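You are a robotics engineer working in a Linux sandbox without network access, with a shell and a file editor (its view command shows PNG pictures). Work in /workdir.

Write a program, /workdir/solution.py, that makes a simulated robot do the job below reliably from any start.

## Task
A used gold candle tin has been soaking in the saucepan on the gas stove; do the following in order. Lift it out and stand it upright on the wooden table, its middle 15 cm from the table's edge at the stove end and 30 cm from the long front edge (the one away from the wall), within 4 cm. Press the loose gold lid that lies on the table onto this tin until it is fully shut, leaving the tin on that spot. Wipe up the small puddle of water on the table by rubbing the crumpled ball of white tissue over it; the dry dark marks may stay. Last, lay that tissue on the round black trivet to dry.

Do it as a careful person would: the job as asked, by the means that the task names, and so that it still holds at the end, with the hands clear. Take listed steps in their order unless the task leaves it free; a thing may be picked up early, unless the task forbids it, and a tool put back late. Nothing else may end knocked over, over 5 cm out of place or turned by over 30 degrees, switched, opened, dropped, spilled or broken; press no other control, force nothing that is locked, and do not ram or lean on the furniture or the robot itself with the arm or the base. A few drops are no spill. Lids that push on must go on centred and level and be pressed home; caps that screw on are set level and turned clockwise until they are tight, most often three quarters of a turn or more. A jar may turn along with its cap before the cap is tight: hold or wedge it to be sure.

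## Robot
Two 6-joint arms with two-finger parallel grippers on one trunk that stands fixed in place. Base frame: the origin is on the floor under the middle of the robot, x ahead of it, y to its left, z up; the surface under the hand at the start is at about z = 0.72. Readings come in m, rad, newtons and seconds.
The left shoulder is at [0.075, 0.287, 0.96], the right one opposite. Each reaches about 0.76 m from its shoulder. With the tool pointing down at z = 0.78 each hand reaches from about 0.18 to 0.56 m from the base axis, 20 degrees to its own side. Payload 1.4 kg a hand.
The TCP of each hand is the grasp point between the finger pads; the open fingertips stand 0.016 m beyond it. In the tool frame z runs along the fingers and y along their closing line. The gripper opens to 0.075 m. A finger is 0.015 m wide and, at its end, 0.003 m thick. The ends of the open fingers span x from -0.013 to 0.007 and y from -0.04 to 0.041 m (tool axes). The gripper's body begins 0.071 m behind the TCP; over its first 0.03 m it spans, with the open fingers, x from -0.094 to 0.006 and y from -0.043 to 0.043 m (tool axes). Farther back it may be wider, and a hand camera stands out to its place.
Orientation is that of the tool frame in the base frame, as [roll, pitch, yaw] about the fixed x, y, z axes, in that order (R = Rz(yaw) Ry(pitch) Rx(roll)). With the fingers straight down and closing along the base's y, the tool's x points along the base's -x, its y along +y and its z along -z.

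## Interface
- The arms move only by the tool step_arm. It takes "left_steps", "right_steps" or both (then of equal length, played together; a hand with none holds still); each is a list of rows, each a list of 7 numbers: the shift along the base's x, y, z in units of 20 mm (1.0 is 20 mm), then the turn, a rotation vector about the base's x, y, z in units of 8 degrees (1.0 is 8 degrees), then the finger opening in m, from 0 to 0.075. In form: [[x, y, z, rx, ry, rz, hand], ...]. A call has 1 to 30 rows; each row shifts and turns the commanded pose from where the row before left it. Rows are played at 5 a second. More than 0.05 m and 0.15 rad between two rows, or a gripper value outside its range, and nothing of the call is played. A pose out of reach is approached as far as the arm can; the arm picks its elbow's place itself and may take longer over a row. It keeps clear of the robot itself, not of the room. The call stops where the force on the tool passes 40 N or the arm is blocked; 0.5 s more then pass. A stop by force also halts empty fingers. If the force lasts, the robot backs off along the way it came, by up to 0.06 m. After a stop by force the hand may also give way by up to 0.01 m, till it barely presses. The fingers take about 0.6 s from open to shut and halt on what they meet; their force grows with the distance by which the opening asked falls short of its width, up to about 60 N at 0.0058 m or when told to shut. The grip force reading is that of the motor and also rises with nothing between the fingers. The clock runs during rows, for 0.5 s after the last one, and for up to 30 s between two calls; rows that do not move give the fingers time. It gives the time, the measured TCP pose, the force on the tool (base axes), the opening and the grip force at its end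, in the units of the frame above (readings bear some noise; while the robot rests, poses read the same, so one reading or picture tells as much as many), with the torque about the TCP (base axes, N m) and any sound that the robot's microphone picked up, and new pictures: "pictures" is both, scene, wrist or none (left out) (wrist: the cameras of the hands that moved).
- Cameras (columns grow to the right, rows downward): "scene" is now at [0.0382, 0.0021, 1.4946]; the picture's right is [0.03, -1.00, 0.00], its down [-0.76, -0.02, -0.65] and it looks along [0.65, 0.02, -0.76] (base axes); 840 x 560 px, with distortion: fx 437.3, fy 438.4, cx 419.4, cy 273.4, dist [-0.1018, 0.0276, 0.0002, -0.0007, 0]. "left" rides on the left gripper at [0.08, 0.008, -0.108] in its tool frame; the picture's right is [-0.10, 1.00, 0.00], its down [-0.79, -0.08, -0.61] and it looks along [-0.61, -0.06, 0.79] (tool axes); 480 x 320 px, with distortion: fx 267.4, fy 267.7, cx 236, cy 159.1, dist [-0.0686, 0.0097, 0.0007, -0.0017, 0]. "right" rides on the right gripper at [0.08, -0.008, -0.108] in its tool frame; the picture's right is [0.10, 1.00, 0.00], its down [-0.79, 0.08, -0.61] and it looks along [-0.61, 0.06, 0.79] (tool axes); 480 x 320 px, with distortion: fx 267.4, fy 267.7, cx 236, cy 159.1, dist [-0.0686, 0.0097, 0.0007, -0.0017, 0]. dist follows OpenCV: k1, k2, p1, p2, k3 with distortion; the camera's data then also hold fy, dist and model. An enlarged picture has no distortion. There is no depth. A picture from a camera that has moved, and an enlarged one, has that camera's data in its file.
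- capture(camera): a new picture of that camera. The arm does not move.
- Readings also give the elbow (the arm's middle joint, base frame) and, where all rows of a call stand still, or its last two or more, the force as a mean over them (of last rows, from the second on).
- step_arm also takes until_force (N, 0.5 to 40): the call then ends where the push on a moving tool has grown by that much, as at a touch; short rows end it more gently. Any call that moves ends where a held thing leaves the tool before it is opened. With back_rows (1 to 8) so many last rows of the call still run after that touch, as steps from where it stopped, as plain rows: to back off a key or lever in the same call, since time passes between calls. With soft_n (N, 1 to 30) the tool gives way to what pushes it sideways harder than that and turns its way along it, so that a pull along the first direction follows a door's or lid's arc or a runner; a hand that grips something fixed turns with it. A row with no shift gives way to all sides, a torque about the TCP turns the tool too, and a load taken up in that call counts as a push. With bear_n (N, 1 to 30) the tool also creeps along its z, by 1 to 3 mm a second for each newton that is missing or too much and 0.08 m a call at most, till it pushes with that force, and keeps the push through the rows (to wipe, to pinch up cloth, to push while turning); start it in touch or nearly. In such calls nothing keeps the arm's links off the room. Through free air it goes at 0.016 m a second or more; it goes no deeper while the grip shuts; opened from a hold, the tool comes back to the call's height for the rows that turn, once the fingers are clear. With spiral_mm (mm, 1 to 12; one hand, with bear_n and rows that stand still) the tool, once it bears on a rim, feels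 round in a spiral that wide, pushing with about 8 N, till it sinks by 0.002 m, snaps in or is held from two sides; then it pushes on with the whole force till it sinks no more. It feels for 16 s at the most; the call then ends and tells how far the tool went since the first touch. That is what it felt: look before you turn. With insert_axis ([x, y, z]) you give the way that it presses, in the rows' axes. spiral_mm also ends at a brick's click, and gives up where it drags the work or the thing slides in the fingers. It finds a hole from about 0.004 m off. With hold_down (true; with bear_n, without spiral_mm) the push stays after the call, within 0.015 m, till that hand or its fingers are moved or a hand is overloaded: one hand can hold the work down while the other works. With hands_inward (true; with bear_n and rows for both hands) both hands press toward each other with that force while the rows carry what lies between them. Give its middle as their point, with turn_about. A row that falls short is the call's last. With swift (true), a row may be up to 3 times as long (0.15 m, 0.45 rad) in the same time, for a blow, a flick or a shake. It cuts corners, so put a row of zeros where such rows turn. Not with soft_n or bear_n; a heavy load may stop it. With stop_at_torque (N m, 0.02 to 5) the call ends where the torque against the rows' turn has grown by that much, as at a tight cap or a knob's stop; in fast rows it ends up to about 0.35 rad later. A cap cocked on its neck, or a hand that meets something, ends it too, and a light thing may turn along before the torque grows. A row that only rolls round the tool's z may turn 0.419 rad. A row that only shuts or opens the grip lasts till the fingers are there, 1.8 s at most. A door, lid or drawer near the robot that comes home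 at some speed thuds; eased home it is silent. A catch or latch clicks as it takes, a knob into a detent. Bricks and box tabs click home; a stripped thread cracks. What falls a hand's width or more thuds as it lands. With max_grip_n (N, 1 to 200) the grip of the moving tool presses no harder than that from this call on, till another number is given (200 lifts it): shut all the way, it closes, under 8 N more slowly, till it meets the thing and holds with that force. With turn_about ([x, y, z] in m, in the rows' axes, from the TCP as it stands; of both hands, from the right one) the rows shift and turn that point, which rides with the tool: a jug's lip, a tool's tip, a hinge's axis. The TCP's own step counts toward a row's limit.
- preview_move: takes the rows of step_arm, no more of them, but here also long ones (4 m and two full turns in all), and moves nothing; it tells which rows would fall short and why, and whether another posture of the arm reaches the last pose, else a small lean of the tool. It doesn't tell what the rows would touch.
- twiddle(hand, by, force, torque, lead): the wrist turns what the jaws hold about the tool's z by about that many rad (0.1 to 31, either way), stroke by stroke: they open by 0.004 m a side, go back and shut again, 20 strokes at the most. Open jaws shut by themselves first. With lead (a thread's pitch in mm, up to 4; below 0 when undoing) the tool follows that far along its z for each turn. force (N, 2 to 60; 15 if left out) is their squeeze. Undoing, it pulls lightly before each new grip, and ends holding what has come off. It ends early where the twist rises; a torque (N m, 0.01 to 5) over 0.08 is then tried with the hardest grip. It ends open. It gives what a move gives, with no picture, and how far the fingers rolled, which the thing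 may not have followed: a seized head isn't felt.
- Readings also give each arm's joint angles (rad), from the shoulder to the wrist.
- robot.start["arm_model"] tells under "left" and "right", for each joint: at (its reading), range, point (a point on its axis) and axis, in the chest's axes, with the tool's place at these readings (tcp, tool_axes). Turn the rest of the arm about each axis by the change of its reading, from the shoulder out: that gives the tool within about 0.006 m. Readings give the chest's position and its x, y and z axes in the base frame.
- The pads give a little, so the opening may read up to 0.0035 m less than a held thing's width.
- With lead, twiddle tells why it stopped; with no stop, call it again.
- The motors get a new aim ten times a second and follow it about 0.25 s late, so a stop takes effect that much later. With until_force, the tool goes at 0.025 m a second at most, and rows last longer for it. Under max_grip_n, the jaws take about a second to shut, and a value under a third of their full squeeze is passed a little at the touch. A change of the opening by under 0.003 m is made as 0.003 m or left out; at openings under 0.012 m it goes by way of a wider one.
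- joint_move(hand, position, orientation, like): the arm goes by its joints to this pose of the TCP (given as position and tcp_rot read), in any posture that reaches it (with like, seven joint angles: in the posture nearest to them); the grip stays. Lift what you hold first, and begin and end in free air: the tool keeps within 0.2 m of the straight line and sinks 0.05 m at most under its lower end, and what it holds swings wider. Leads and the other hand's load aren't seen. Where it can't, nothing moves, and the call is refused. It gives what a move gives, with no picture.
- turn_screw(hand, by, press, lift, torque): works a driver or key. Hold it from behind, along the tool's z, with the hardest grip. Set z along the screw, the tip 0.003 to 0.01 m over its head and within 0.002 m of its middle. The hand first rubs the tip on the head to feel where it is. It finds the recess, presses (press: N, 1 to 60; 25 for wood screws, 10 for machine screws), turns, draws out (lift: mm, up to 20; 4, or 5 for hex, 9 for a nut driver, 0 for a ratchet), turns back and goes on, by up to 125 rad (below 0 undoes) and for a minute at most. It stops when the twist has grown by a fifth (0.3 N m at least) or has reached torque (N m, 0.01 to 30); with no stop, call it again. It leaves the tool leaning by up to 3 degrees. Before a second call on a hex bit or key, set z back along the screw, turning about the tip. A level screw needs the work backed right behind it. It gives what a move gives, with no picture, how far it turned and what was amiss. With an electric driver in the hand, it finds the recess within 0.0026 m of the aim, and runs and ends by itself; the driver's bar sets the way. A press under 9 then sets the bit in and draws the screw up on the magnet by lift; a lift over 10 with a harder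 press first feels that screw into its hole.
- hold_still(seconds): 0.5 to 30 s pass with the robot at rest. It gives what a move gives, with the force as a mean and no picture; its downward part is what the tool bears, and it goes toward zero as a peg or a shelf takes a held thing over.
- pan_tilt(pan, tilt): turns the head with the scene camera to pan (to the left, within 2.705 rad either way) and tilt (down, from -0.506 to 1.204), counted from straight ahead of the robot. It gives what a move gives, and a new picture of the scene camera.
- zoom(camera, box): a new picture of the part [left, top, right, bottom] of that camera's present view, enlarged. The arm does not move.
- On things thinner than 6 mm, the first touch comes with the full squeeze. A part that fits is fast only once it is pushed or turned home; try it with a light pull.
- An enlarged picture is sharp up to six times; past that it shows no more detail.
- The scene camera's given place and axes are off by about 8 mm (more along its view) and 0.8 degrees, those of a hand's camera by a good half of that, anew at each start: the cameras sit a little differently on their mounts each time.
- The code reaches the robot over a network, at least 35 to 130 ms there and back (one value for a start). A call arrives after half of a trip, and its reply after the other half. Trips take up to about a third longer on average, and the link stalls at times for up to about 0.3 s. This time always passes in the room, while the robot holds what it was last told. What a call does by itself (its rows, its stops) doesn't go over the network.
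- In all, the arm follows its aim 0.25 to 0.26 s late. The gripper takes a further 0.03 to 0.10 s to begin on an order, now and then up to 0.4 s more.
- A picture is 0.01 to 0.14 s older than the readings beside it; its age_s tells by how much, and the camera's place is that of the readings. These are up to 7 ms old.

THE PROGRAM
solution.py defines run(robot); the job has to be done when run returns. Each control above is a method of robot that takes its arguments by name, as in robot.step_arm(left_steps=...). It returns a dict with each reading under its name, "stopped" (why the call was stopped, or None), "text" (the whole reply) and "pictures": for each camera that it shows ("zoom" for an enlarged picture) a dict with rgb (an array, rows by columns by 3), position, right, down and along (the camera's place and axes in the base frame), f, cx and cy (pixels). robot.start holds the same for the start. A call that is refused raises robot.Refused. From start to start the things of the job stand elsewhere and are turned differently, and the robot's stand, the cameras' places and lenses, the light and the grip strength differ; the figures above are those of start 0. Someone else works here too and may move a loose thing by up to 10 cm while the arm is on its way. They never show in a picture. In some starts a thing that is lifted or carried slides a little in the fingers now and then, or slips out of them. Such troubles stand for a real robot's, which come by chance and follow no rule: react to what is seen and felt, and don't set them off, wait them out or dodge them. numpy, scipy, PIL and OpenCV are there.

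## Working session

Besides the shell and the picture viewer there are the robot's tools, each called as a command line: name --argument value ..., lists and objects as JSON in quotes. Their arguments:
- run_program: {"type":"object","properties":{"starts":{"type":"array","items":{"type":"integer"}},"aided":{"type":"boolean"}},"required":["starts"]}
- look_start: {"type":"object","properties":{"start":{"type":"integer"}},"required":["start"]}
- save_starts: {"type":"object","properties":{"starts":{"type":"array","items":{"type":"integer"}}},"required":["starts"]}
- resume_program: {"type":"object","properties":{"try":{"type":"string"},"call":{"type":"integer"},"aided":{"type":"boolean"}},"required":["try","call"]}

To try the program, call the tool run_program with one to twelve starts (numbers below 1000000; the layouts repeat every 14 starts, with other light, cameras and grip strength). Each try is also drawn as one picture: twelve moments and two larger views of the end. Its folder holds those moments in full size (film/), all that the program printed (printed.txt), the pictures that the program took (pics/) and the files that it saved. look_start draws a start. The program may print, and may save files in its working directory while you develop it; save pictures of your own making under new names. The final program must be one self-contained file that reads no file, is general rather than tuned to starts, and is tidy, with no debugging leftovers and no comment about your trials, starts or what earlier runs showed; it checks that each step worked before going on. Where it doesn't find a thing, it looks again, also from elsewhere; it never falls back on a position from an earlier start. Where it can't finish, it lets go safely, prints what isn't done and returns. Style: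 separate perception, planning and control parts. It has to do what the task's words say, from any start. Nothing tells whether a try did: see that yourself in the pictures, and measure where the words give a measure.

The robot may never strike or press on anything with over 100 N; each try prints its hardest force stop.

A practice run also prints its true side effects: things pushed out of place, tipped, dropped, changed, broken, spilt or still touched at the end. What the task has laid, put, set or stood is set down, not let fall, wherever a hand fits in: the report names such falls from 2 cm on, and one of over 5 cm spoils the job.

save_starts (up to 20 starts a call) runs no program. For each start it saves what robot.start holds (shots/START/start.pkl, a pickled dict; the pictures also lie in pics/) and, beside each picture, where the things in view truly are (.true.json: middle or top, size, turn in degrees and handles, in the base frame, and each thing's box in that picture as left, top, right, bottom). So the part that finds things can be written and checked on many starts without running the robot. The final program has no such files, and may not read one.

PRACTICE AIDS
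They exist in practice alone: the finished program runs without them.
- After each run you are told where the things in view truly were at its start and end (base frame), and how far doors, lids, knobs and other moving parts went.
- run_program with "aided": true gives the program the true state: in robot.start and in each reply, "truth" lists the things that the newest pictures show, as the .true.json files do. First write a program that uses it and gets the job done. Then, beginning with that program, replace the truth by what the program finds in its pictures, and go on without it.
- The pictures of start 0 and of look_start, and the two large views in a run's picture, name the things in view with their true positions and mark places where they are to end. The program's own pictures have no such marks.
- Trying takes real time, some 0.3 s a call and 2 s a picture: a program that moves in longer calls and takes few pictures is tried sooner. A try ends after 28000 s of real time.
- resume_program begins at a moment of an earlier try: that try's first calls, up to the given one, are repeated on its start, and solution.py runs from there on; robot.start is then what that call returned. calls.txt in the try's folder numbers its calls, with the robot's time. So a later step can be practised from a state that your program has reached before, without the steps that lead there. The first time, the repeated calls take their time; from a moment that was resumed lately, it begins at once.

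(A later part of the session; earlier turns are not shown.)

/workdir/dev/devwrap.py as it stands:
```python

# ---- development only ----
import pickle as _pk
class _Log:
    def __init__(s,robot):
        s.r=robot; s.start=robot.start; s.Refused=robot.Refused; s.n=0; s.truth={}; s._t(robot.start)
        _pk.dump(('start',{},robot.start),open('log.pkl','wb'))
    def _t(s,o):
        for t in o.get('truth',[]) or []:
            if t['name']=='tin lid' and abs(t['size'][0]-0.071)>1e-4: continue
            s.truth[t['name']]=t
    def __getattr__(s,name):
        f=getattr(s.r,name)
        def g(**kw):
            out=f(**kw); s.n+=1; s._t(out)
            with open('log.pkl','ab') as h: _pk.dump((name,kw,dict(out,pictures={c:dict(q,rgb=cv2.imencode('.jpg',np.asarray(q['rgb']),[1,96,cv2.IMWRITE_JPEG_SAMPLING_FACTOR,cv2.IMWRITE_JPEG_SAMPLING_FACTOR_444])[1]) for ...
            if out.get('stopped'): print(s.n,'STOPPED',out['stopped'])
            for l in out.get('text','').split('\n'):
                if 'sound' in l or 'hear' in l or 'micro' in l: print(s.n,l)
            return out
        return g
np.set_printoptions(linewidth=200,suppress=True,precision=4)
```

View /workdir/dev/a.png

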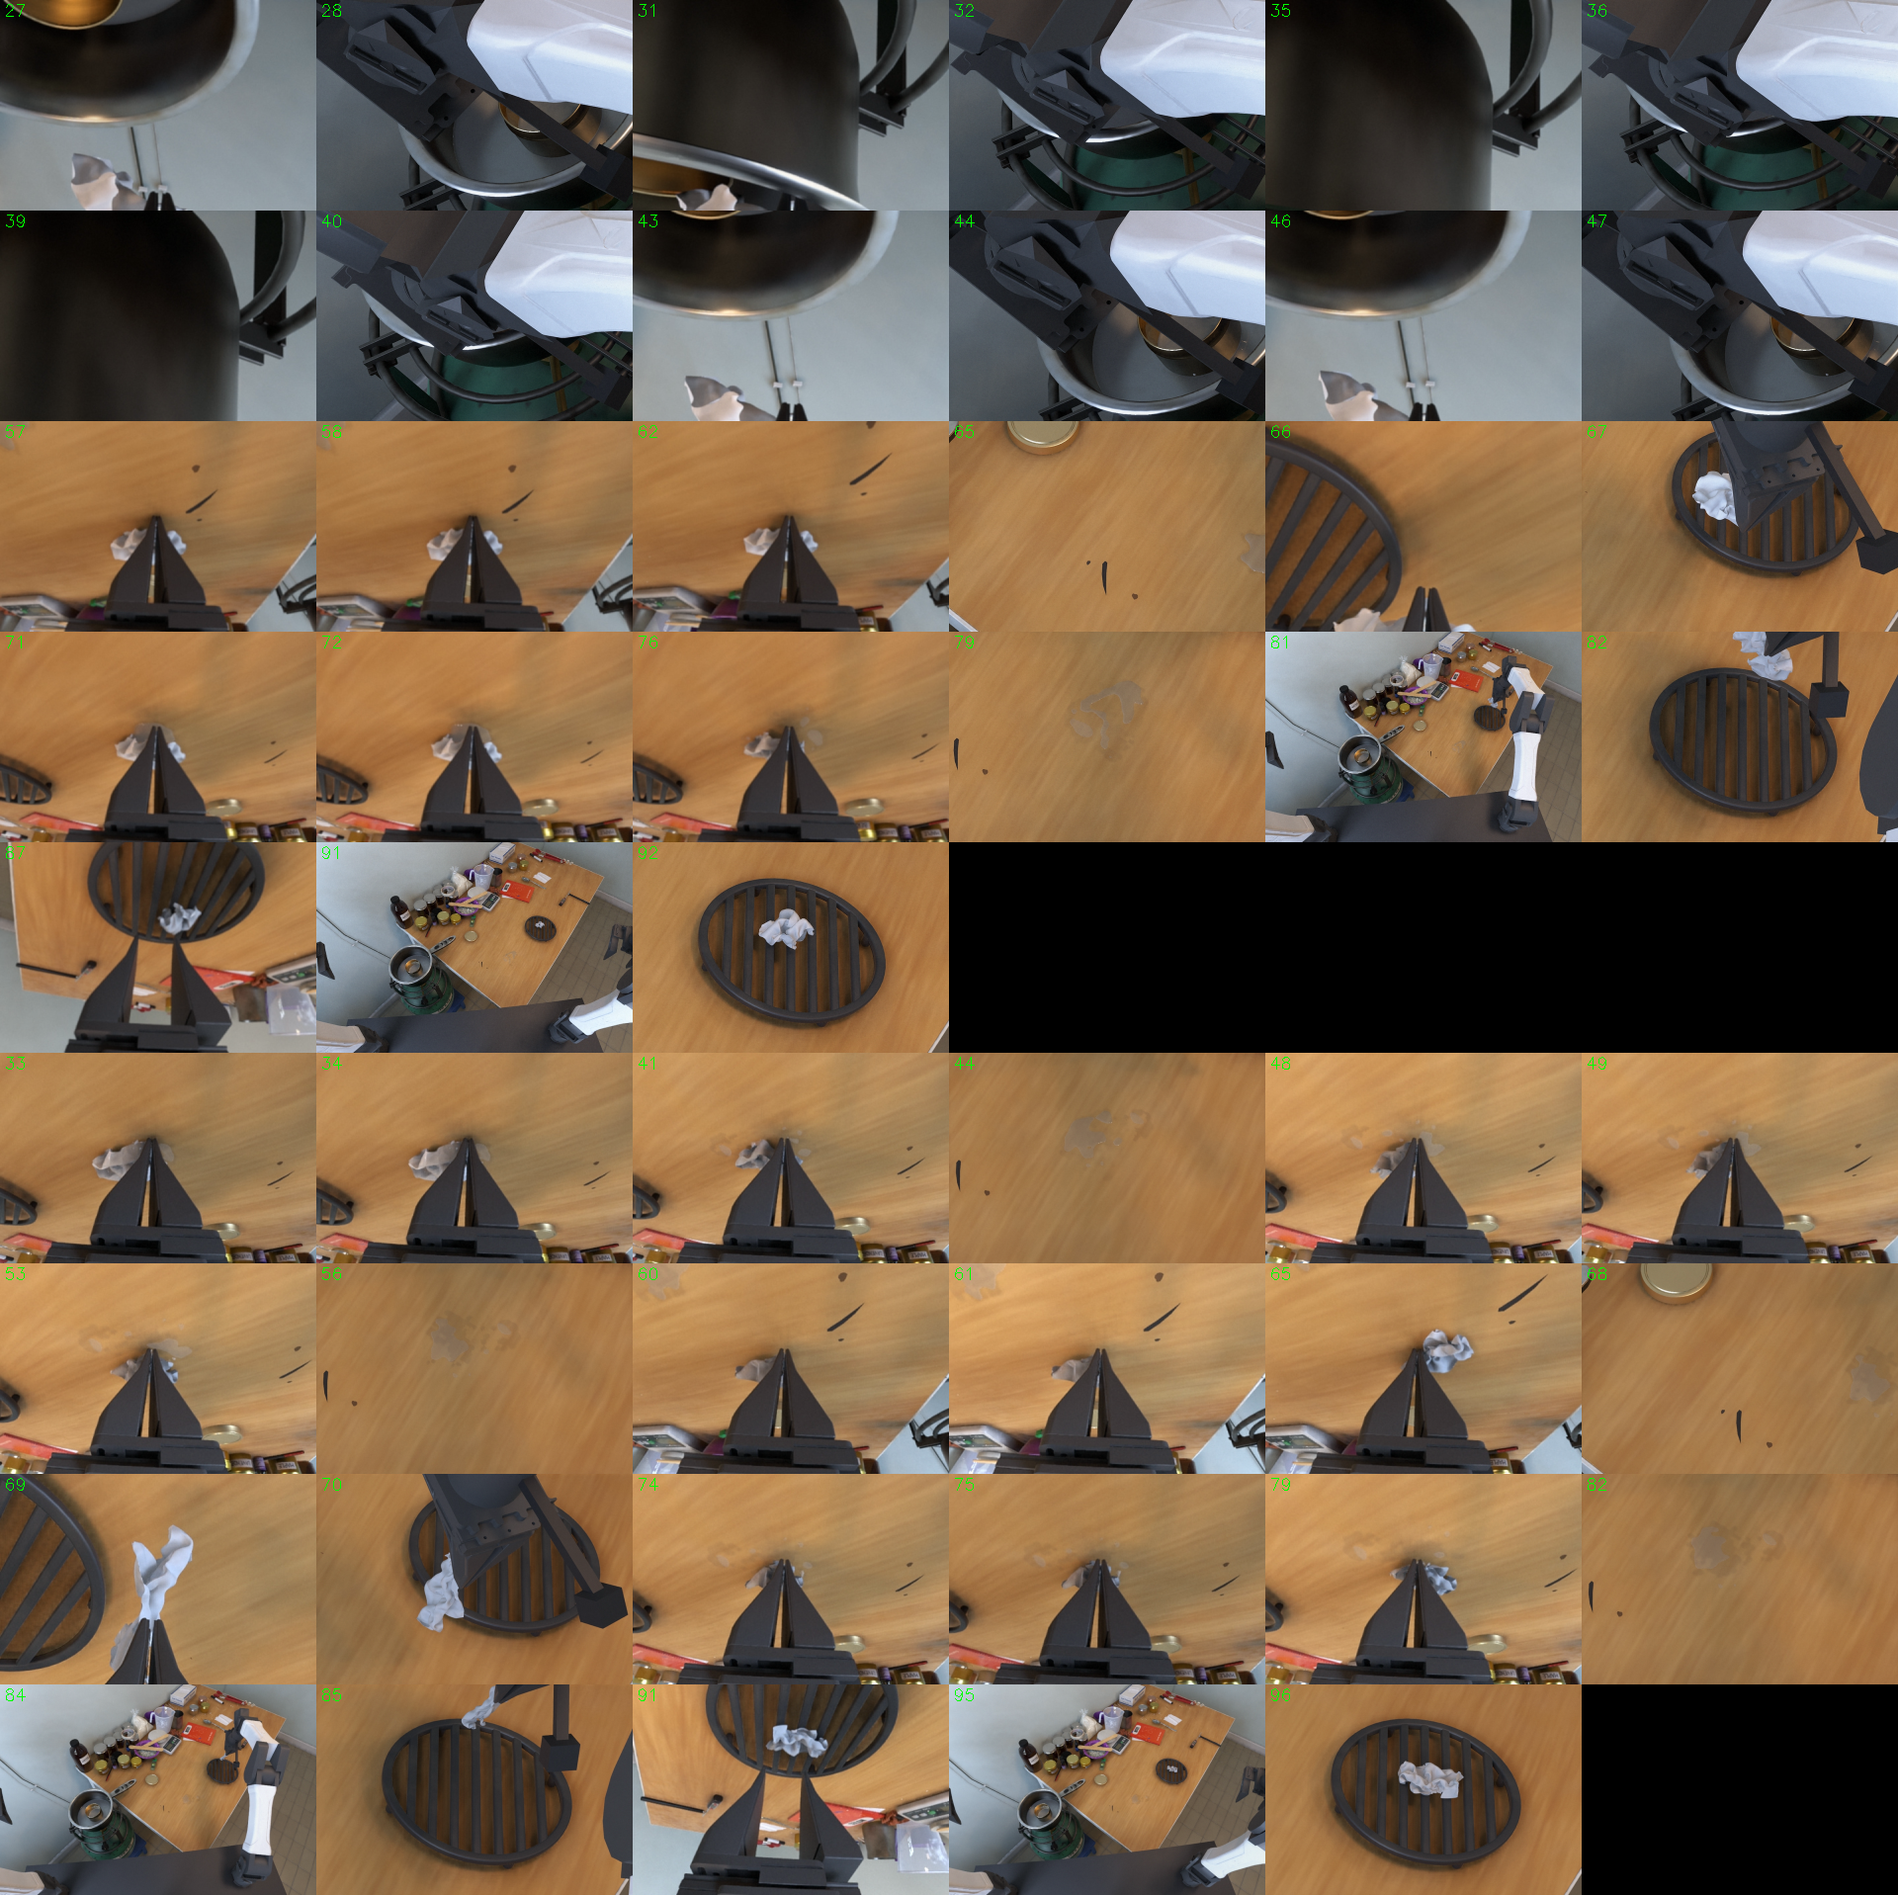

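```bash
cd /workdir && wc -l src/*.py dev/*.py dev/mk.sh && cat dev/mk.sh && cat src/a_head.py src/b_view.py
```

```text
   110 src/a_head.py
   248 src/b_view.py
   327 src/c_scene.py
   197 src/d_kin.py
   195 src/e_ctl.py
   416 src/f_job.py
    37 dev/base.py
    10 dev/crop.py
    22 dev/devwrap.py
    23 dev/e1.py
    22 dev/e10.py
    23 dev/e10a.py
    24 dev/e11.py
    14 dev/e2.py
    17 dev/e3.py
    73 dev/e4.py
    16 dev/e5.py
    37 dev/e6.py
    11 dev/e7.py
    38 dev/e8.py
    20 dev/e9.py
    29 dev/j1.py
    41 dev/j2.py
    29 dev/j3.py
    32 dev/j4.py
    24 dev/jl.py
    45 dev/kin.py
    10 dev/mont.py
    10 dev/show.py
    10 dev/summ.py
    16 dev/sv.py
     9 dev/t.py
    19 dev/t2.py
    10 dev/t3.py
     7 dev/t4.py
    12 dev/t5.py
    15 dev/t_plan.py
    26 dev/util.py
    13 dev/wbase.py
     9 dev/wet.py
     2 dev/mk.sh
  2248 total
#!/bin/bash
cd /workdir; cat src/[a-f]_*.py dev/devwrap.py dev/$1.py > solution.py; python3 -m py_compile solution.py
"""Lift a candle tin out of a saucepan, lid it, wipe up a puddle and lay the tissue on the trivet.

Parts: geometry, perception (pictures -> places), planning (places -> hand poses),
control (hand poses -> motor rows) and the job, which ties them together.
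Lengths are in metres, angles in radians, places in the robot's base frame.
"""
from collections import Counter
from contextlib import suppress
from dataclasses import dataclass
from typing import Callable

import cv2
import numpy as np
from scipy import ndimage
from scipy.optimize import least_squares
from scipy.spatial.transform import Rotation

TABLE_Z = 0.72
TIN_RADIUS, TIN_HEIGHT = 0.034, 0.054
RIM_RADIUS = 0.033
LID_RADIUS, LID_HEIGHT = 0.0355, 0.012
PAN_RADIUS, PAN_FLOOR_Z, PAN_RIM_Z, HANDLE_END = 0.090, 0.748, 0.829, 0.24
TRIVET_RADIUS, TRIVET_HEIGHT = 0.09, 0.018
TISSUE_Z = TABLE_Z + 0.01
TISSUE_LEAD = 0.03  # how far the middle of the pinched tissue lies ahead of the fingertips
WIPED_RADIUS = 0.11  # how far from the puddle's middle the rubbing may spread water
SPOT_FROM_END, SPOT_FROM_FRONT = 0.15, 0.30
EDGING = 0.009  # how far inside the table's white edge its wood seems to end
# Colours as (tint, tolerance); see tints().
WOOD_TINT = (0.0, 0.0, -0.1), (0.10, 0.20, 0.6)
LID_TINT = (0.21, 0.43, 0.06), (0.08, 0.17, 0.4)
WATER_TINT = (0.10, 0.33, -0.02), (0.08, 0.17, 0.25)
OPEN = 0.075
TIP = np.array([0.007, 0.0, 0.016])  # the fingertips' corner on the camera's side, tool frame
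UP = np.array([0.0, 0.0, 1.0])


class Setback(Exception):
    """A step did not work out; the job looks again and decides what to do next."""


# ----------------------------------------------------------------------------------------------
# Geometry
# ----------------------------------------------------------------------------------------------

def unit(v):
    return v / np.linalg.norm(v, axis=-1, keepdims=True)


def turn(rotvec):
    return Rotation.from_rotvec(rotvec).as_matrix()


def rotvec(matrix):
    return Rotation.from_matrix(matrix).as_rotvec()


def angle_between(a, b):
    return float(np.arctan2(np.linalg.norm(np.cross(a, b)), a @ b))


def align(a, b):
    """The least rotation that takes direction a to direction b."""
    axis = np.cross(a, b)
    size = np.linalg.norm(axis)
    return np.eye(3) if size < 1e-9 else turn(axis / size * angle_between(a, b))


def at_height(point, z):
    return np.array([point[0], point[1], z])


def flat_distance(a, b):
    return float(np.hypot(a[0] - b[0], a[1] - b[1]))


def heading(yaw):
    return np.array([np.cos(yaw), np.sin(yaw), 0.0])


def tool_axes(yaw, tilt):
    """Fingers that close level and lean by tilt from straight down toward the heading yaw."""
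    return turn(UP * yaw) @ turn([0.0, -tilt, 0.0]) @ np.diag([-1.0, 1.0, -1.0])


@dataclass
class Ring:
    """A circle in space; support is the share of its outline that a picture showed."""
    centre: np.ndarray
    normal: np.ndarray
    radius: float
    support: float = 0.0

    def spokes(self, count):
        t = np.linspace(0, 2 * np.pi, count, endpoint=False)
        return np.c_[np.cos(t), np.sin(t), 0 * t] @ align(UP, self.normal).T

    def points(self, count):
        return self.centre + self.radius * self.spokes(count)

    def shifted(self, by):
        return Ring(self.centre + by, self.normal, self.radius, self.support)

    def in_tool(self, place, axes):
        return Ring((self.centre - place) @ axes, self.normal @ axes, self.radius, self.support)

    def in_base(self, place, axes):
        return Ring(place + axes @ self.centre, axes @ self.normal, self.radius, self.support)


# ----------------------------------------------------------------------------------------------
# Perception
# ----------------------------------------------------------------------------------------------

class View:
    """A picture with its lens and the camera's place (axes: rows right, down, along)."""

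    def __init__(self, picture, position=None, axes=None):
        self.rgb = np.asarray(picture["rgb"], np.float32)
        self.size = np.array(self.rgb.shape[1::-1])
        self.position = np.array(picture["position"] if position is None else position, float)
        if axes is None:
            axes = Rotation.from_matrix([picture["right"], picture["down"], picture["along"]]).as_matrix()
        self.axes = axes
        self.focal = np.array([picture["f"], picture.get("fy", picture["f"])], float)
        self.middle = np.array([picture["cx"], picture["cy"]], float)
        self.dist = np.array(picture.get("dist", np.zeros(5)), float)

    def project(self, points):
        local = (np.asarray(points) - self.position) @ self.axes.T
        x, y = np.moveaxis(local[..., :2] / np.maximum(local[..., 2:], 1e-3), -1, 0)
        if self.dist.any():
            k1, k2, p1, p2, k3 = self.dist
            r2 = np.minimum(x * x + y * y, 2.0)
            gain = 1 + r2 * (k1 + r2 * (k2 + r2 * k3))
            x, y = (x * gain + 2 * p1 * x * y + p2 * (r2 + 2 * x * x),
                    y * gain + 2 * p2 * x * y + p1 * (r2 + 2 * y * y))
        return np.stack([x, y], -1) * self.focal + self.middle

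    def rays(self, pixels):
        pixels = np.asarray(pixels, float)
        flat = ((pixels - self.middle) / self.focal).reshape(-1, 1, 2)
        flat = cv2.undistortPoints(flat, np.eye(3), self.dist).reshape(pixels.shape)
        return unit(np.concatenate([flat, np.ones(flat.shape[:-1] + (1,))], -1) @ self.axes)

    def on_level(self, pixels, z):
        rays = self.rays(pixels)
        return self.position + rays * (z - self.position[2]) / rays[..., 2:]

    def inside(self, pixels, margin=0):
        return np.all((pixels >= margin) & (pixels <= self.size - 1 - margin), axis=-1)

    def pixel_size(self, point):
        return float((point - self.position) @ self.axes[2]) / self.focal[0]

    def box_around(self, points, margin=0.0):
        """A zoom box of the picture's own shape that holds the points."""
        pixels = self.project(points)
        low, high = pixels.min(0), pixels.max(0)
        share = np.clip(((high - low) * (1 + margin) / self.size).max(), 1 / 6, 1.0)
        span = share * self.size
        corner = np.clip((low + high - span) / 2, 0, self.size - span)
        return [int(v) for v in np.r_[corner, corner + span]]


def blur(image, sigma):
    return cv2.GaussianBlur(image, (0, 0), sigma)


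def sample(image, pixels):
    return ndimage.map_coordinates(image, [pixels[..., 1], pixels[..., 0]], order=1, mode="nearest")


def derivative(image, du, dv):
    return cv2.Sobel(image.astype(np.float32), cv2.CV_32F, du, dv, scale=1 / 8 if du + dv == 1 else 1 / 4)


class StepEdges:
    """Answers where a quantity falls off in a given direction, as at the border of a bright patch."""

    def __init__(self, image, contrast, sigma=1.2):
        smooth = blur(image / contrast, sigma) * sigma * np.sqrt(2 * np.pi)
        self.maps = [-derivative(smooth, 1, 0), -derivative(smooth, 0, 1)]

    @staticmethod
    def weights(normals):
        return [normals[..., 0], normals[..., 1]]


class LineEdges:
    """Answers where a thin bright line runs across a given direction."""

    def __init__(self, image, contrast, sigma):
        smooth = blur(image / contrast, sigma) * 2 * sigma ** 2
        uu, uv, vv = (-derivative(smooth, *order) for order in ((2, 0), (1, 1), (0, 2)))
        self.maps = [uu, uv, vv]

    @staticmethod
    def weights(normals):
        u, v = normals[..., 0], normals[..., 1]
        return [u * u, 2 * u * v, v * v]


def outline(view, ring, count):
    """The ring's pixels and, at each, the direction that points out of the ring."""
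    pixels = view.project(ring.points(count))
    along = np.roll(pixels, -1, 0) - np.roll(pixels, 1, 0)
    normals = unit(np.c_[along[:, 1], -along[:, 0]] + 1e-9)
    return pixels, normals * np.sign(np.sum(normals * (pixels - pixels.mean(0))))


def leaned(normal, a, b):
    return align(UP, normal) @ unit(np.array([a, b, 1.0]))


def ring_candidates(view, edges, guess, across, along, lean, keep=6):
    """The best places for the ring on a grid across and along the line of sight."""
    sight = unit(guess.centre - view.position)
    side = unit(np.cross(sight, view.axes[1]))
    distance = np.linalg.norm(guess.centre - view.position)
    step = max(guess.radius / 18, 2 * view.pixel_size(guess.centre))
    spread = 2 * int(np.ceil(0.7 * step / view.pixel_size(guess.centre))) + 1
    directions = np.array([heading(a)[:2] for a in np.arange(16) * np.pi / 8])
    votes = np.array([cv2.dilate(np.clip(sum(float(w) * m for w, m in zip(edges.weights(d), edges.maps)), 0, 1),
                                 np.ones((spread, spread), np.uint8)) for d in directions])
    votes = np.pad(votes, ((0, 0), (1, 1), (1, 1)))

    def span(limit, pitch):
        return np.linspace(-limit, limit, 2 * int(round(limit / pitch)) + 1) if limit > pitch / 2 else [0.0]

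    a, b, c = (g.reshape(-1, 1) for g in np.meshgrid(
        span(across, step), span(across, step), span(along, step * distance / guess.radius)))
    centres = guess.centre + a * side + b * np.cross(sight, side) + c * sight
    found = []
    for tip in span(lean, 0.07):
        ring = Ring(guess.centre, turn(side * tip) @ guess.normal, guess.radius)
        bins = np.argmax(outline(view, ring, 48)[1] @ directions.T, axis=1)
        pixels = view.project(centres[:, None] + ring.radius * ring.spokes(48))
        u, v = np.moveaxis(np.clip(np.rint(pixels) + 1, 0, view.size + 1).astype(int), -1, 0)
        scores = votes[bins, v, u].mean(1)
        found += [Ring(centres[i], ring.normal, ring.radius, scores[i]) for i in np.argsort(-scores)[:200]]
    best = []
    for ring in sorted(found, key=lambda r: -r.support):
        if len(best) < keep and all(np.linalg.norm(np.cross(ring.centre - r.centre, sight)) > 1.5 * step for r in best):
            best.append(ring)
    return best, spread


def refine_ring(view, edges, ring, guess, along, lean, window):
    """Pulls the ring onto the nearest edges; the guess holds what the picture leaves open."""
    count = 120
    sight = unit(guess.centre - view.position)

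    def shifted(x):
        return Ring(ring.centre + x[:3], leaned(ring.normal, x[3], x[4]), ring.radius)

    def residuals(trial):
        return np.r_[np.sum((view.project(trial.points(count)) - targets) * normals, axis=1),
                     (trial.normal - guess.normal) / max(lean, 1e-3),
                     (trial.centre - guess.centre) @ sight / max(along, 1e-4)]

    for reach in (window, 0.6 * window + 1, 3.0, 2.0):
        pixels, normals = outline(view, ring, count)
        offsets = np.linspace(-reach, reach, 2 * int(4 * reach) + 1)
        probes = pixels[:, None] + offsets[:, None] * normals[:, None]
        answer = sum(w[:, None] * sample(m, probes) for w, m in zip(edges.weights(normals), edges.maps))
        peak = answer.argmax(1)
        strength = np.clip(answer.max(1), 0, 1) * view.inside(pixels, 3) * (peak > 0) * (peak < len(offsets) - 1)
        targets = pixels + offsets[peak, None] * normals
        start = residuals(ring)
        slopes = np.array([residuals(shifted(x)) - start for x in np.eye(5) * 1e-4]).T / 1e-4
        misses = start
        for scale in reach * np.array([1.0, 0.6, 0.4, 0.25, 0.25]):
            weights = np.r_[strength / (1 + (misses[:count] / scale) ** 2), np.ones(4)]
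            x = -np.linalg.solve(slopes.T * weights @ slopes + np.eye(5), slopes.T * weights @ start)
            misses = start + slopes @ x
        ring = shifted(x)
        ring.support = float(np.mean(strength * np.exp(-0.5 * misses[:count] ** 2)))
    return ring


def fit_ring(view, edges, guess, across, along, lean):
    """The ring of the guess's size that the picture supports best, within the given limits of the guess."""
    candidates, spread = ring_candidates(view, edges, guess, across, along, lean)
    return max((refine_ring(view, edges, ring, guess, along, lean, spread) for ring in candidates),
               key=lambda ring: ring.support)


def tints(rgb):
    """Greenness, blueness and lightness as logarithms, all zero for the wood in this camera's colour cast."""
    r, g, b = np.moveaxis(blur(rgb, 0.8) + 6, -1, 0)
    tint = np.log(np.dstack([g / r, b / r, r + g + b]))
    wood = (r > 66) & (r < 255) & (g < 0.88 * r) & (g > 0.6 * r) & (b < 0.75 * g) & (b > 0.3 * r)
    return tint - (np.median(tint[wood], 0) if wood.mean() > 0.02 else np.log([0.72, 0.45, 380.0])).astype(np.float32)


def lid_edges(view, _place):
    """The lid's top is much paler than the wood, which its side mirrors."""
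    return StepEdges(np.clip(tints(view.rgb) @ [1.0, 0.5, 0.0], -0.1, 0.55), 0.22)


def rim_edges(view, place):
    """The tin's rolled rim shows as a thin bright line."""
    brightness = np.log(view.rgb[..., :2].mean(-1) + 25)
    return LineEdges(brightness, 0.10, float(np.clip(0.0004 / view.pixel_size(place), 1.0, 2.2)))


@dataclass
class Kind:
    """A round thing that is known by the ring on its top.

    It is gripped sink below that ring, with the part of the pads that lies lead beyond the TCP.
    """
    name: str
    edges: Callable
    radius: float
    width: float
    height: float
    sink: float
    lead: float


OPEN_TIN = Kind("tin", rim_edges, RIM_RADIUS, 2 * TIN_RADIUS, TIN_HEIGHT, 0.013, 0.004)
LID = Kind("lid", lid_edges, LID_RADIUS, 2 * LID_RADIUS, LID_HEIGHT, 0.002, 0.011)
LIDDED_TIN = Kind("lidded tin", lid_edges, LID_RADIUS, 2 * LID_RADIUS, TIN_HEIGHT + 0.002, 0.008, 0.004)


def camera_from_fingertips(view, gap):
    """The hand camera's true place in the tool frame, from the open fingertips seen against the wood.

    The view is in tool axes. Returns None unless both tips show cleanly.
    """
    pitch = 0.0001
    xs, ys = np.arange(0.020, -0.016, -pitch), np.arange(-0.06, 0.06, pitch)
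    grid = np.stack(np.broadcast_arrays(xs[:, None], ys[None, :], TIP[2]), -1)
    warmth = sample(blur(view.rgb[..., 0] - 0.6 * view.rgb[..., 2], 1.0), view.project(grid))
    apexes, faces = [], []
    for sign in (-1, 1):
        near = (sign * ys > gap / 2 - 0.013) & (sign * ys < gap / 2 + 0.02)
        patch, across = warmth[:, near][:, ::sign], ys[near][::sign]
        dark, bright = np.percentile(patch[-60:], 15), np.median(patch[:120])
        labels, _ = ndimage.label(ndimage.binary_opening(patch < (dark + bright) / 2, iterations=2))
        sizes = np.bincount(labels[-20:].ravel(), minlength=2)
        finger = labels == 1 + sizes[1:].argmax()
        top = finger.any(1).argmax()
        if bright - dark < 20 or not 5 < top < len(xs) - 100:
            return None
        inner = across[finger[top + 30:top + 90].argmax(1)]
        if np.ptp(inner) > 0.002 or not 0.002 < finger[top + 25].sum() * pitch < 0.007:
            return None
        apexes.append(xs[top])
        faces.append(np.median(inner))
    if abs(apexes[0] - apexes[1]) > 0.002:
        return None
    seen = np.array([np.mean(apexes), np.mean(faces), TIP[2]])
    return TIP - (seen - view.position) * gap / (faces[1] - faces[0])
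```

```bash
cd /workdir && cat src/c_scene.py
```

```text
class TopView:
    """A picture redrawn from straight above on one level, with each place's tint against the wood."""

    def __init__(self, view, middle, half_size, pitch):
        self.pitch = pitch
        steps = np.arange(-half_size, half_size, pitch)
        self.points = middle + np.stack(np.broadcast_arrays(steps[:, None], steps[None, :], 0.0), -1)
        pixels = view.project(self.points).astype(np.float32)
        self.seen = view.inside(pixels) & ((self.points - view.position) @ view.axes[2] > 0.02)
        sharp = blur(view.rgb, max(0.4 * pitch / view.pixel_size(middle), 0.3))
        rgb = cv2.remap(sharp, pixels[..., 0], pixels[..., 1], cv2.INTER_LINEAR) * self.seen[..., None]
        self.tint = tints(rgb)
        self.wood = self.like(WOOD_TINT) > 0.5

    def like(self, colour):
        """From 0 to 1, how near each place's tint is to the colour (its tint and its tolerance)."""
        tint, tolerance = colour
        return self.seen / (1 + np.sum(((self.tint - tint) / tolerance) ** 2, -1) ** 2)

    def ring_mean(self, image, inner, outer):
        """At each place, the image's mean between the two distances from it."""
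        steps = np.arange(-np.ceil(outer / self.pitch), np.ceil(outer / self.pitch) + 1) * self.pitch
        distance = np.hypot(steps[:, None], steps)
        kernel = ((distance >= inner) & (distance <= outer)).astype(np.float32)
        return cv2.filter2D(image.astype(np.float32), -1, kernel / kernel.sum(), borderType=cv2.BORDER_CONSTANT)

    def best(self, score):
        index = np.unravel_index(score.argmax(), score.shape)
        return self.points[index], float(score[index])

    def patches(self, mask, least_area, greatest_area):
        """The mask's connected parts with an area in the range."""
        labels, count = ndimage.label(mask)
        areas = np.bincount(labels.ravel(), minlength=count + 1) * self.pitch ** 2
        found = []
        for label in 1 + np.flatnonzero((areas[1:] > least_area) & (areas[1:] < greatest_area)):
            part = ndimage.binary_fill_holes(labels == label)
            distance = cv2.distanceTransform((~part).astype(np.uint8), cv2.DIST_L2, 3) * self.pitch
            border = (distance > 0.005) & (distance < 0.012)
            found.append(Patch(self.points[part], part.sum() * self.pitch ** 2, float(self.wood[border].mean())))
        return found


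@dataclass
class Patch:
    """A flat outline on a level; alone is the share of its border that is bare wood."""
    points: np.ndarray
    area: float
    alone: float

    @property
    def centre(self):
        return self.points.mean(0)

    def width(self, direction):
        return float(np.ptp(self.points @ direction))


@dataclass
class Table:
    """The corner between the stove end and the front edge, and the ways into the top from each."""
    corner: np.ndarray
    from_end: np.ndarray
    from_front: np.ndarray

    @property
    def spot(self):
        return self.corner + SPOT_FROM_END * self.from_end + SPOT_FROM_FRONT * self.from_front

    def holds(self, points, margin=0.0):
        return np.minimum((points - self.corner) @ self.from_end, (points - self.corner) @ self.from_front) > margin


@dataclass
class Pan:
    rim: Ring
    handle: np.ndarray


def whole_top(view, z):
    return TopView(view, np.array([0.6, -0.05, z]), 0.62, 0.002)


def find_pan(view):
    """The saucepan: a bright, grey ring with a darker inside, and a strip that leads away from it."""
    top = whole_top(view, PAN_RIM_Z)
    light = top.tint[..., 2]
    rim, wall = (top.ring_mean(light, PAN_RADIUS + a, PAN_RADIUS + b) for a, b in ((-0.003, 0.003), (-0.016, -0.008)))
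    grey = top.ring_mean(top.tint[..., 1] > 0.6, PAN_RADIUS - 0.003, PAN_RADIUS + 0.003)
    outside = top.ring_mean(light, PAN_RADIUS + 0.009, PAN_RADIUS + 0.016)
    centre, score = top.best(np.minimum(rim - wall, rim - outside) * grey ** 2)
    if score < 0.12:
        return None
    ways = np.array([heading(a) for a in np.radians(np.arange(0, 360, 1.5))])[:, None]
    line = centre + ways * np.linspace(PAN_RADIUS + 0.03, HANDLE_END - 0.03, 30)[:, None]
    tint = tints(view.rgb)
    left, middle, right = (np.stack([sample(tint[..., c], view.project(line + np.cross(UP, ways) * offset))
                                     for c in range(3)], -1) for offset in (0.026, 0.0, -0.026))
    stands_out = np.minimum(np.abs(middle - left), np.abs(middle - right)) - np.abs(left - right)
    return Pan(Ring(centre, UP, PAN_RADIUS, score), ways[np.median(stands_out @ [1, 1, 0.3], 1).argmax(), 0])


def find_table(top, pan):
    """The table's straight edge that has the pan beyond it, and the longest one square to that."""
    labels, count = ndimage.label(ndimage.binary_opening(top.wood, iterations=2))
    if count == 0:
        return None
    wood = ndimage.binary_fill_holes(labels == 1 + np.bincount(labels.ravel())[1:].argmax())
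    border = top.points[wood & ~ndimage.binary_erosion(wood) & ndimage.binary_erosion(top.seen, iterations=3)]
    inner = top.points[wood][::20]

    def edge(angle):
        inward = heading(angle)
        limit = np.percentile(inner @ inward, 0.3)
        depth = border @ inward
        counts, bins = np.histogram(depth, np.arange(limit - 0.03, limit + 0.012, 0.002))
        counts = np.convolve(counts, [1, 2, 1], "same")
        on_edge = depth[np.abs(depth - bins[counts.argmax()] - 0.001) < 0.004]
        return counts.max() * top.pitch / 2, inward, on_edge.mean() if len(on_edge) else limit

    angles = np.radians(np.arange(0, 360, 0.5))
    edges = [edge(angle) for angle in angles]
    ends = [e for e in edges if 0 < e[2] - pan.rim.centre @ e[1] < 0.3]
    if not ends:
        return None
    end = max(ends, key=lambda e: e[0])
    front = max((e for e in edges if abs(e[1] @ end[1]) < 0.06), key=lambda e: e[0])
    if min(end[0], front[0]) < 0.12:
        return None
    corner = np.linalg.solve([end[1][:2], front[1][:2]], [end[2] - EDGING, front[2] - EDGING])
    return Table(at_height(corner, TABLE_Z), end[1], front[1])


def find_gold_discs(view, table, z):
    """Pale gold discs of the lid's size with bare wood round them; the other tins show a wall and a label."""
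    top = whole_top(view, z)
    gold = top.ring_mean(top.like(LID_TINT), 0, LID_RADIUS - 0.005)
    bare = top.ring_mean(top.like(WOOD_TINT), LID_RADIUS + 0.003, LID_RADIUS + 0.014)
    centre, score = top.best(gold * bare * table.holds(top.points))
    return [centre] if score > 0.35 else []


def find_hollows(view, table):
    """Places at the height of the tin's rim where its grey inside may show against the wood."""
    top = whole_top(view, TABLE_Z + TIN_HEIGHT)
    grey = ndimage.binary_opening(top.seen & ~top.wood, iterations=2) & table.holds(top.points, -0.03)
    return [patch.centre for patch in top.patches(grey, 0.0005, 0.006) if patch.alone > 0.4]


def gold_share(view, ring):
    """How much of the ring's inside has the colour of the lid's top."""
    top = TopView(view, ring.centre, 0.08, 0.001)
    return float(top.like(LID_TINT)[np.linalg.norm(top.points - ring.centre, axis=-1) < 0.7 * ring.radius].mean())


def find_trivet(view, table):
    """A black ring of the trivet's size on the wood."""
    top = whole_top(view, TABLE_Z + TRIVET_HEIGHT)
    black = (top.tint[..., 2] < -0.45) & (top.tint[..., 1] > 0.35) & top.seen
    rim = top.ring_mean(black, TRIVET_RADIUS - 0.008, TRIVET_RADIUS - 0.002)
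    outside = top.ring_mean(black, TRIVET_RADIUS + 0.006, TRIVET_RADIUS + 0.016)
    centre, score = top.best((rim - outside) * table.holds(top.points, 0.03))
    return Ring(centre, UP, TRIVET_RADIUS, score) if score > 0.45 else None


def across_bars(view, trivet):
    """The level direction in which the trivet's bars follow one another."""
    top = TopView(view, trivet.centre, 0.55 * TRIVET_RADIUS, 0.001)
    slopes = np.stack(np.gradient(top.tint[..., 2]), -1).reshape(-1, 2)
    return at_height(np.linalg.eigh(slopes.T @ slopes)[1][:, -1], 0.0)


def papery(tint):
    """Where the tint is that of the tissue: white when dry, light grey when wet."""
    return (tint[..., 1] > 0.55) & (tint[..., 2] > -0.3)


def paper_patches(top, greatest_area):
    return top.patches(ndimage.binary_opening(papery(top.tint) & top.seen), 0.0002, greatest_area)


def find_tissue(top, table, trivet, near):
    """Of the small white patches that lie by themselves or on the trivet, the one nearest to a place."""
    def cost(patch):
        on_trivet = trivet is not None and flat_distance(patch.centre, trivet.centre) < TRIVET_RADIUS + 0.03
        return flat_distance(patch.centre, near) + (0.0 if on_trivet else 0.5 * (1 - patch.alone))

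    balls = [patch for patch in paper_patches(top, 0.007)
             if table.holds(patch.centre, 0.01) and flat_distance(patch.centre, table.spot) < 0.55
             and all(0.012 < patch.width(heading(a)) < 0.13 for a in np.arange(4) * np.pi / 4)]
    return min((patch for patch in balls if cost(patch) < 0.55), key=cost, default=None)


def tissue_ahead(view, expected):
    """The middle of the tissue as a low camera sees it near the expected place, or None."""
    balls = paper_patches(TopView(view, expected, 0.08, 0.001), 0.02)
    if not balls:
        return None
    rays = min(balls, key=lambda patch: flat_distance(patch.centre, expected) / patch.area).points - view.position
    sight = np.sum(rays / np.linalg.norm(rays, axis=1, keepdims=True) ** 4, 0)
    return view.position + sight * (expected[2] - view.position[2]) / sight[2]


def tissue_aside(view, fingertips, yaw):
    """How far to the left the tissue lies that trails on the table ahead of the fingertips."""
    patches = paper_patches(TopView(view, fingertips + 0.03 * heading(yaw), 0.065, 0.001), 0.02)
    points = np.vstack([fingertips] + [patch.points for patch in patches])
    aside = (points - fingertips) @ heading(yaw + np.pi / 2)
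    return float(np.clip(0.4 * (aside.min() + aside.max()), -0.02, 0.02))


def find_water(top, table, least_area):
    """The wet patches: as bright as the wood round them but greyer."""
    wet = ndimage.binary_opening(top.like(WATER_TINT) > 0.5) & table.holds(top.points, 0.01)
    return [patch for patch in top.patches(wet, least_area, 0.008) if patch.alone > 0.8]


def find_film(view, scene, middle, radius, tin):
    """The places within the radius where water still stands; wood that is merely damp keeps its colour."""
    top = TopView(view, middle, radius, 0.0005)
    blueness = top.tint[..., 1]
    wet = ndimage.binary_opening((blueness > 0.18) & (blueness < 0.5) & (top.tint[..., 2] > -0.6), iterations=2)
    points = top.points[wet & top.seen]
    keep = (np.linalg.norm(points - middle, axis=1) < radius) & scene.table.holds(points, 0.015)
    for z in np.linspace(TABLE_Z, tin.centre[2], 5):
        hidden = view.on_level(view.project(at_height(tin.centre, z)), TABLE_Z)
        keep &= np.linalg.norm(points - hidden, axis=1) > tin.radius + 0.01
    return Patch(points[keep], keep.sum() * top.pitch ** 2, 1.0)


def find_clutter(top, table):
    """The places on the table where something other than bare wood or water shows."""
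    covered = ndimage.binary_opening(top.seen & ~top.wood & (top.like(WATER_TINT) < 0.2), iterations=3)
    return top.points[::3, ::3][(covered & table.holds(top.points, 0.015))[::3, ::3]]


@dataclass
class Scene:
    """One picture of the whole work place and the large things in it."""
    view: View
    top: TopView
    table: Table
    pan: Pan
    trivet: Ring


class Lookout:
    """The scene camera. What one head pose does not show is looked for from the next."""

    HEAD_POSES = (-0.1, 1.0), (0.15, 1.05), (-0.35, 0.9)

    def __init__(self, link):
        self.link = link
        self.scene = None

    def survey(self, pan, tilt):
        view = View(self.link.call("pan_tilt", pan=pan, tilt=tilt)["pictures"]["scene"])
        top = whole_top(view, TABLE_Z)
        saucepan = find_pan(view) or (self.scene and self.scene.pan)
        table = self.scene.table if self.scene else saucepan and find_table(top, saucepan)
        if table:
            self.scene = Scene(view, top, table, saucepan, find_trivet(view, table))
        return bool(table)

    def find(self, what, finder):
        for pose in self.HEAD_POSES:
            found = self.survey(*pose) and finder()
            if found:
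                return found
        raise Setback(f"{what} is nowhere to be seen")

    def enlarge(self, centre, radius):
        box = self.scene.view.box_around(Ring(centre, UP, radius).points(8))
        return View(self.link.call("zoom", camera="scene", box=box)["pictures"]["zoom"])

    def first_ring(self, guesses):
        """The kind and ring of the first (kind, place, doubt) that an enlarged picture bears out, or None."""
        for kind, place, doubt in guesses:
            view = self.enlarge(place, doubt + 0.05)
            ring = fit_ring(view, kind.edges(view, place), Ring(place, UP, kind.radius), doubt, 0.025, 0.08)
            ring.centre = view.on_level(view.project(ring.centre), place[2])
            if ring.support > 0.55 and (gold_share(view, ring) < 0.5) == (kind is OPEN_TIN):
                return kind, ring
        return None

    def tin(self, last_seen, may_be_lidded):
        """The tin's kind and ring, in the pan or on the table."""
        def guesses():
            view, table = self.scene.view, self.scene.table
            if last_seen is not None and table.holds(last_seen):
                for kind in (LIDDED_TIN, OPEN_TIN) if may_be_lidded else (OPEN_TIN,):
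                    yield kind, at_height(last_seen, TABLE_Z + kind.height), 0.04
            yield OPEN_TIN, at_height(self.scene.pan.rim.centre, PAN_FLOOR_Z + TIN_HEIGHT), 0.055
            for place in sorted(find_hollows(view, table), key=lambda p: flat_distance(p, table.spot))[:5]:
                yield OPEN_TIN, place, 0.04
            for place in find_gold_discs(view, table, TABLE_Z + LIDDED_TIN.height) if may_be_lidded else ():
                yield LIDDED_TIN, place, 0.02
        return self.find("the tin", lambda: self.first_ring(guesses()))

    def lid(self):
        def guesses():
            places = find_gold_discs(self.scene.view, self.scene.table, TABLE_Z + LID_HEIGHT)
            return [(LID, place, 0.02) for place in places]
        return self.find("the lid", lambda: self.first_ring(guesses()))[1]

    def tissue(self, near):
        def finder():
            table, trivet = self.scene.table, self.scene.trivet
            rough = find_tissue(whole_top(self.scene.view, TISSUE_Z), table, trivet, near)
            return rough and find_tissue(TopView(self.enlarge(rough.centre, 0.08), rough.centre, 0.08, 0.001),
                                         table, trivet, rough.centre)
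        return self.find("the tissue", finder)

    def puddle(self):
        return self.find("the puddle", lambda: max(find_water(self.scene.top, self.scene.table, 0.0003),
                                                   key=lambda patch: patch.area, default=None))

    def trivet(self):
        """The trivet's ring and the direction across its bars."""
        ring = self.find("the trivet", lambda: self.scene.trivet)
        return ring, across_bars(self.enlarge(ring.centre, TRIVET_RADIUS), ring)

    def film(self, middle, tin):
        """What water still stands round the place."""
        return find_film(self.enlarge(middle, WIPED_RADIUS), self.scene, middle, WIPED_RADIUS, tin)
```

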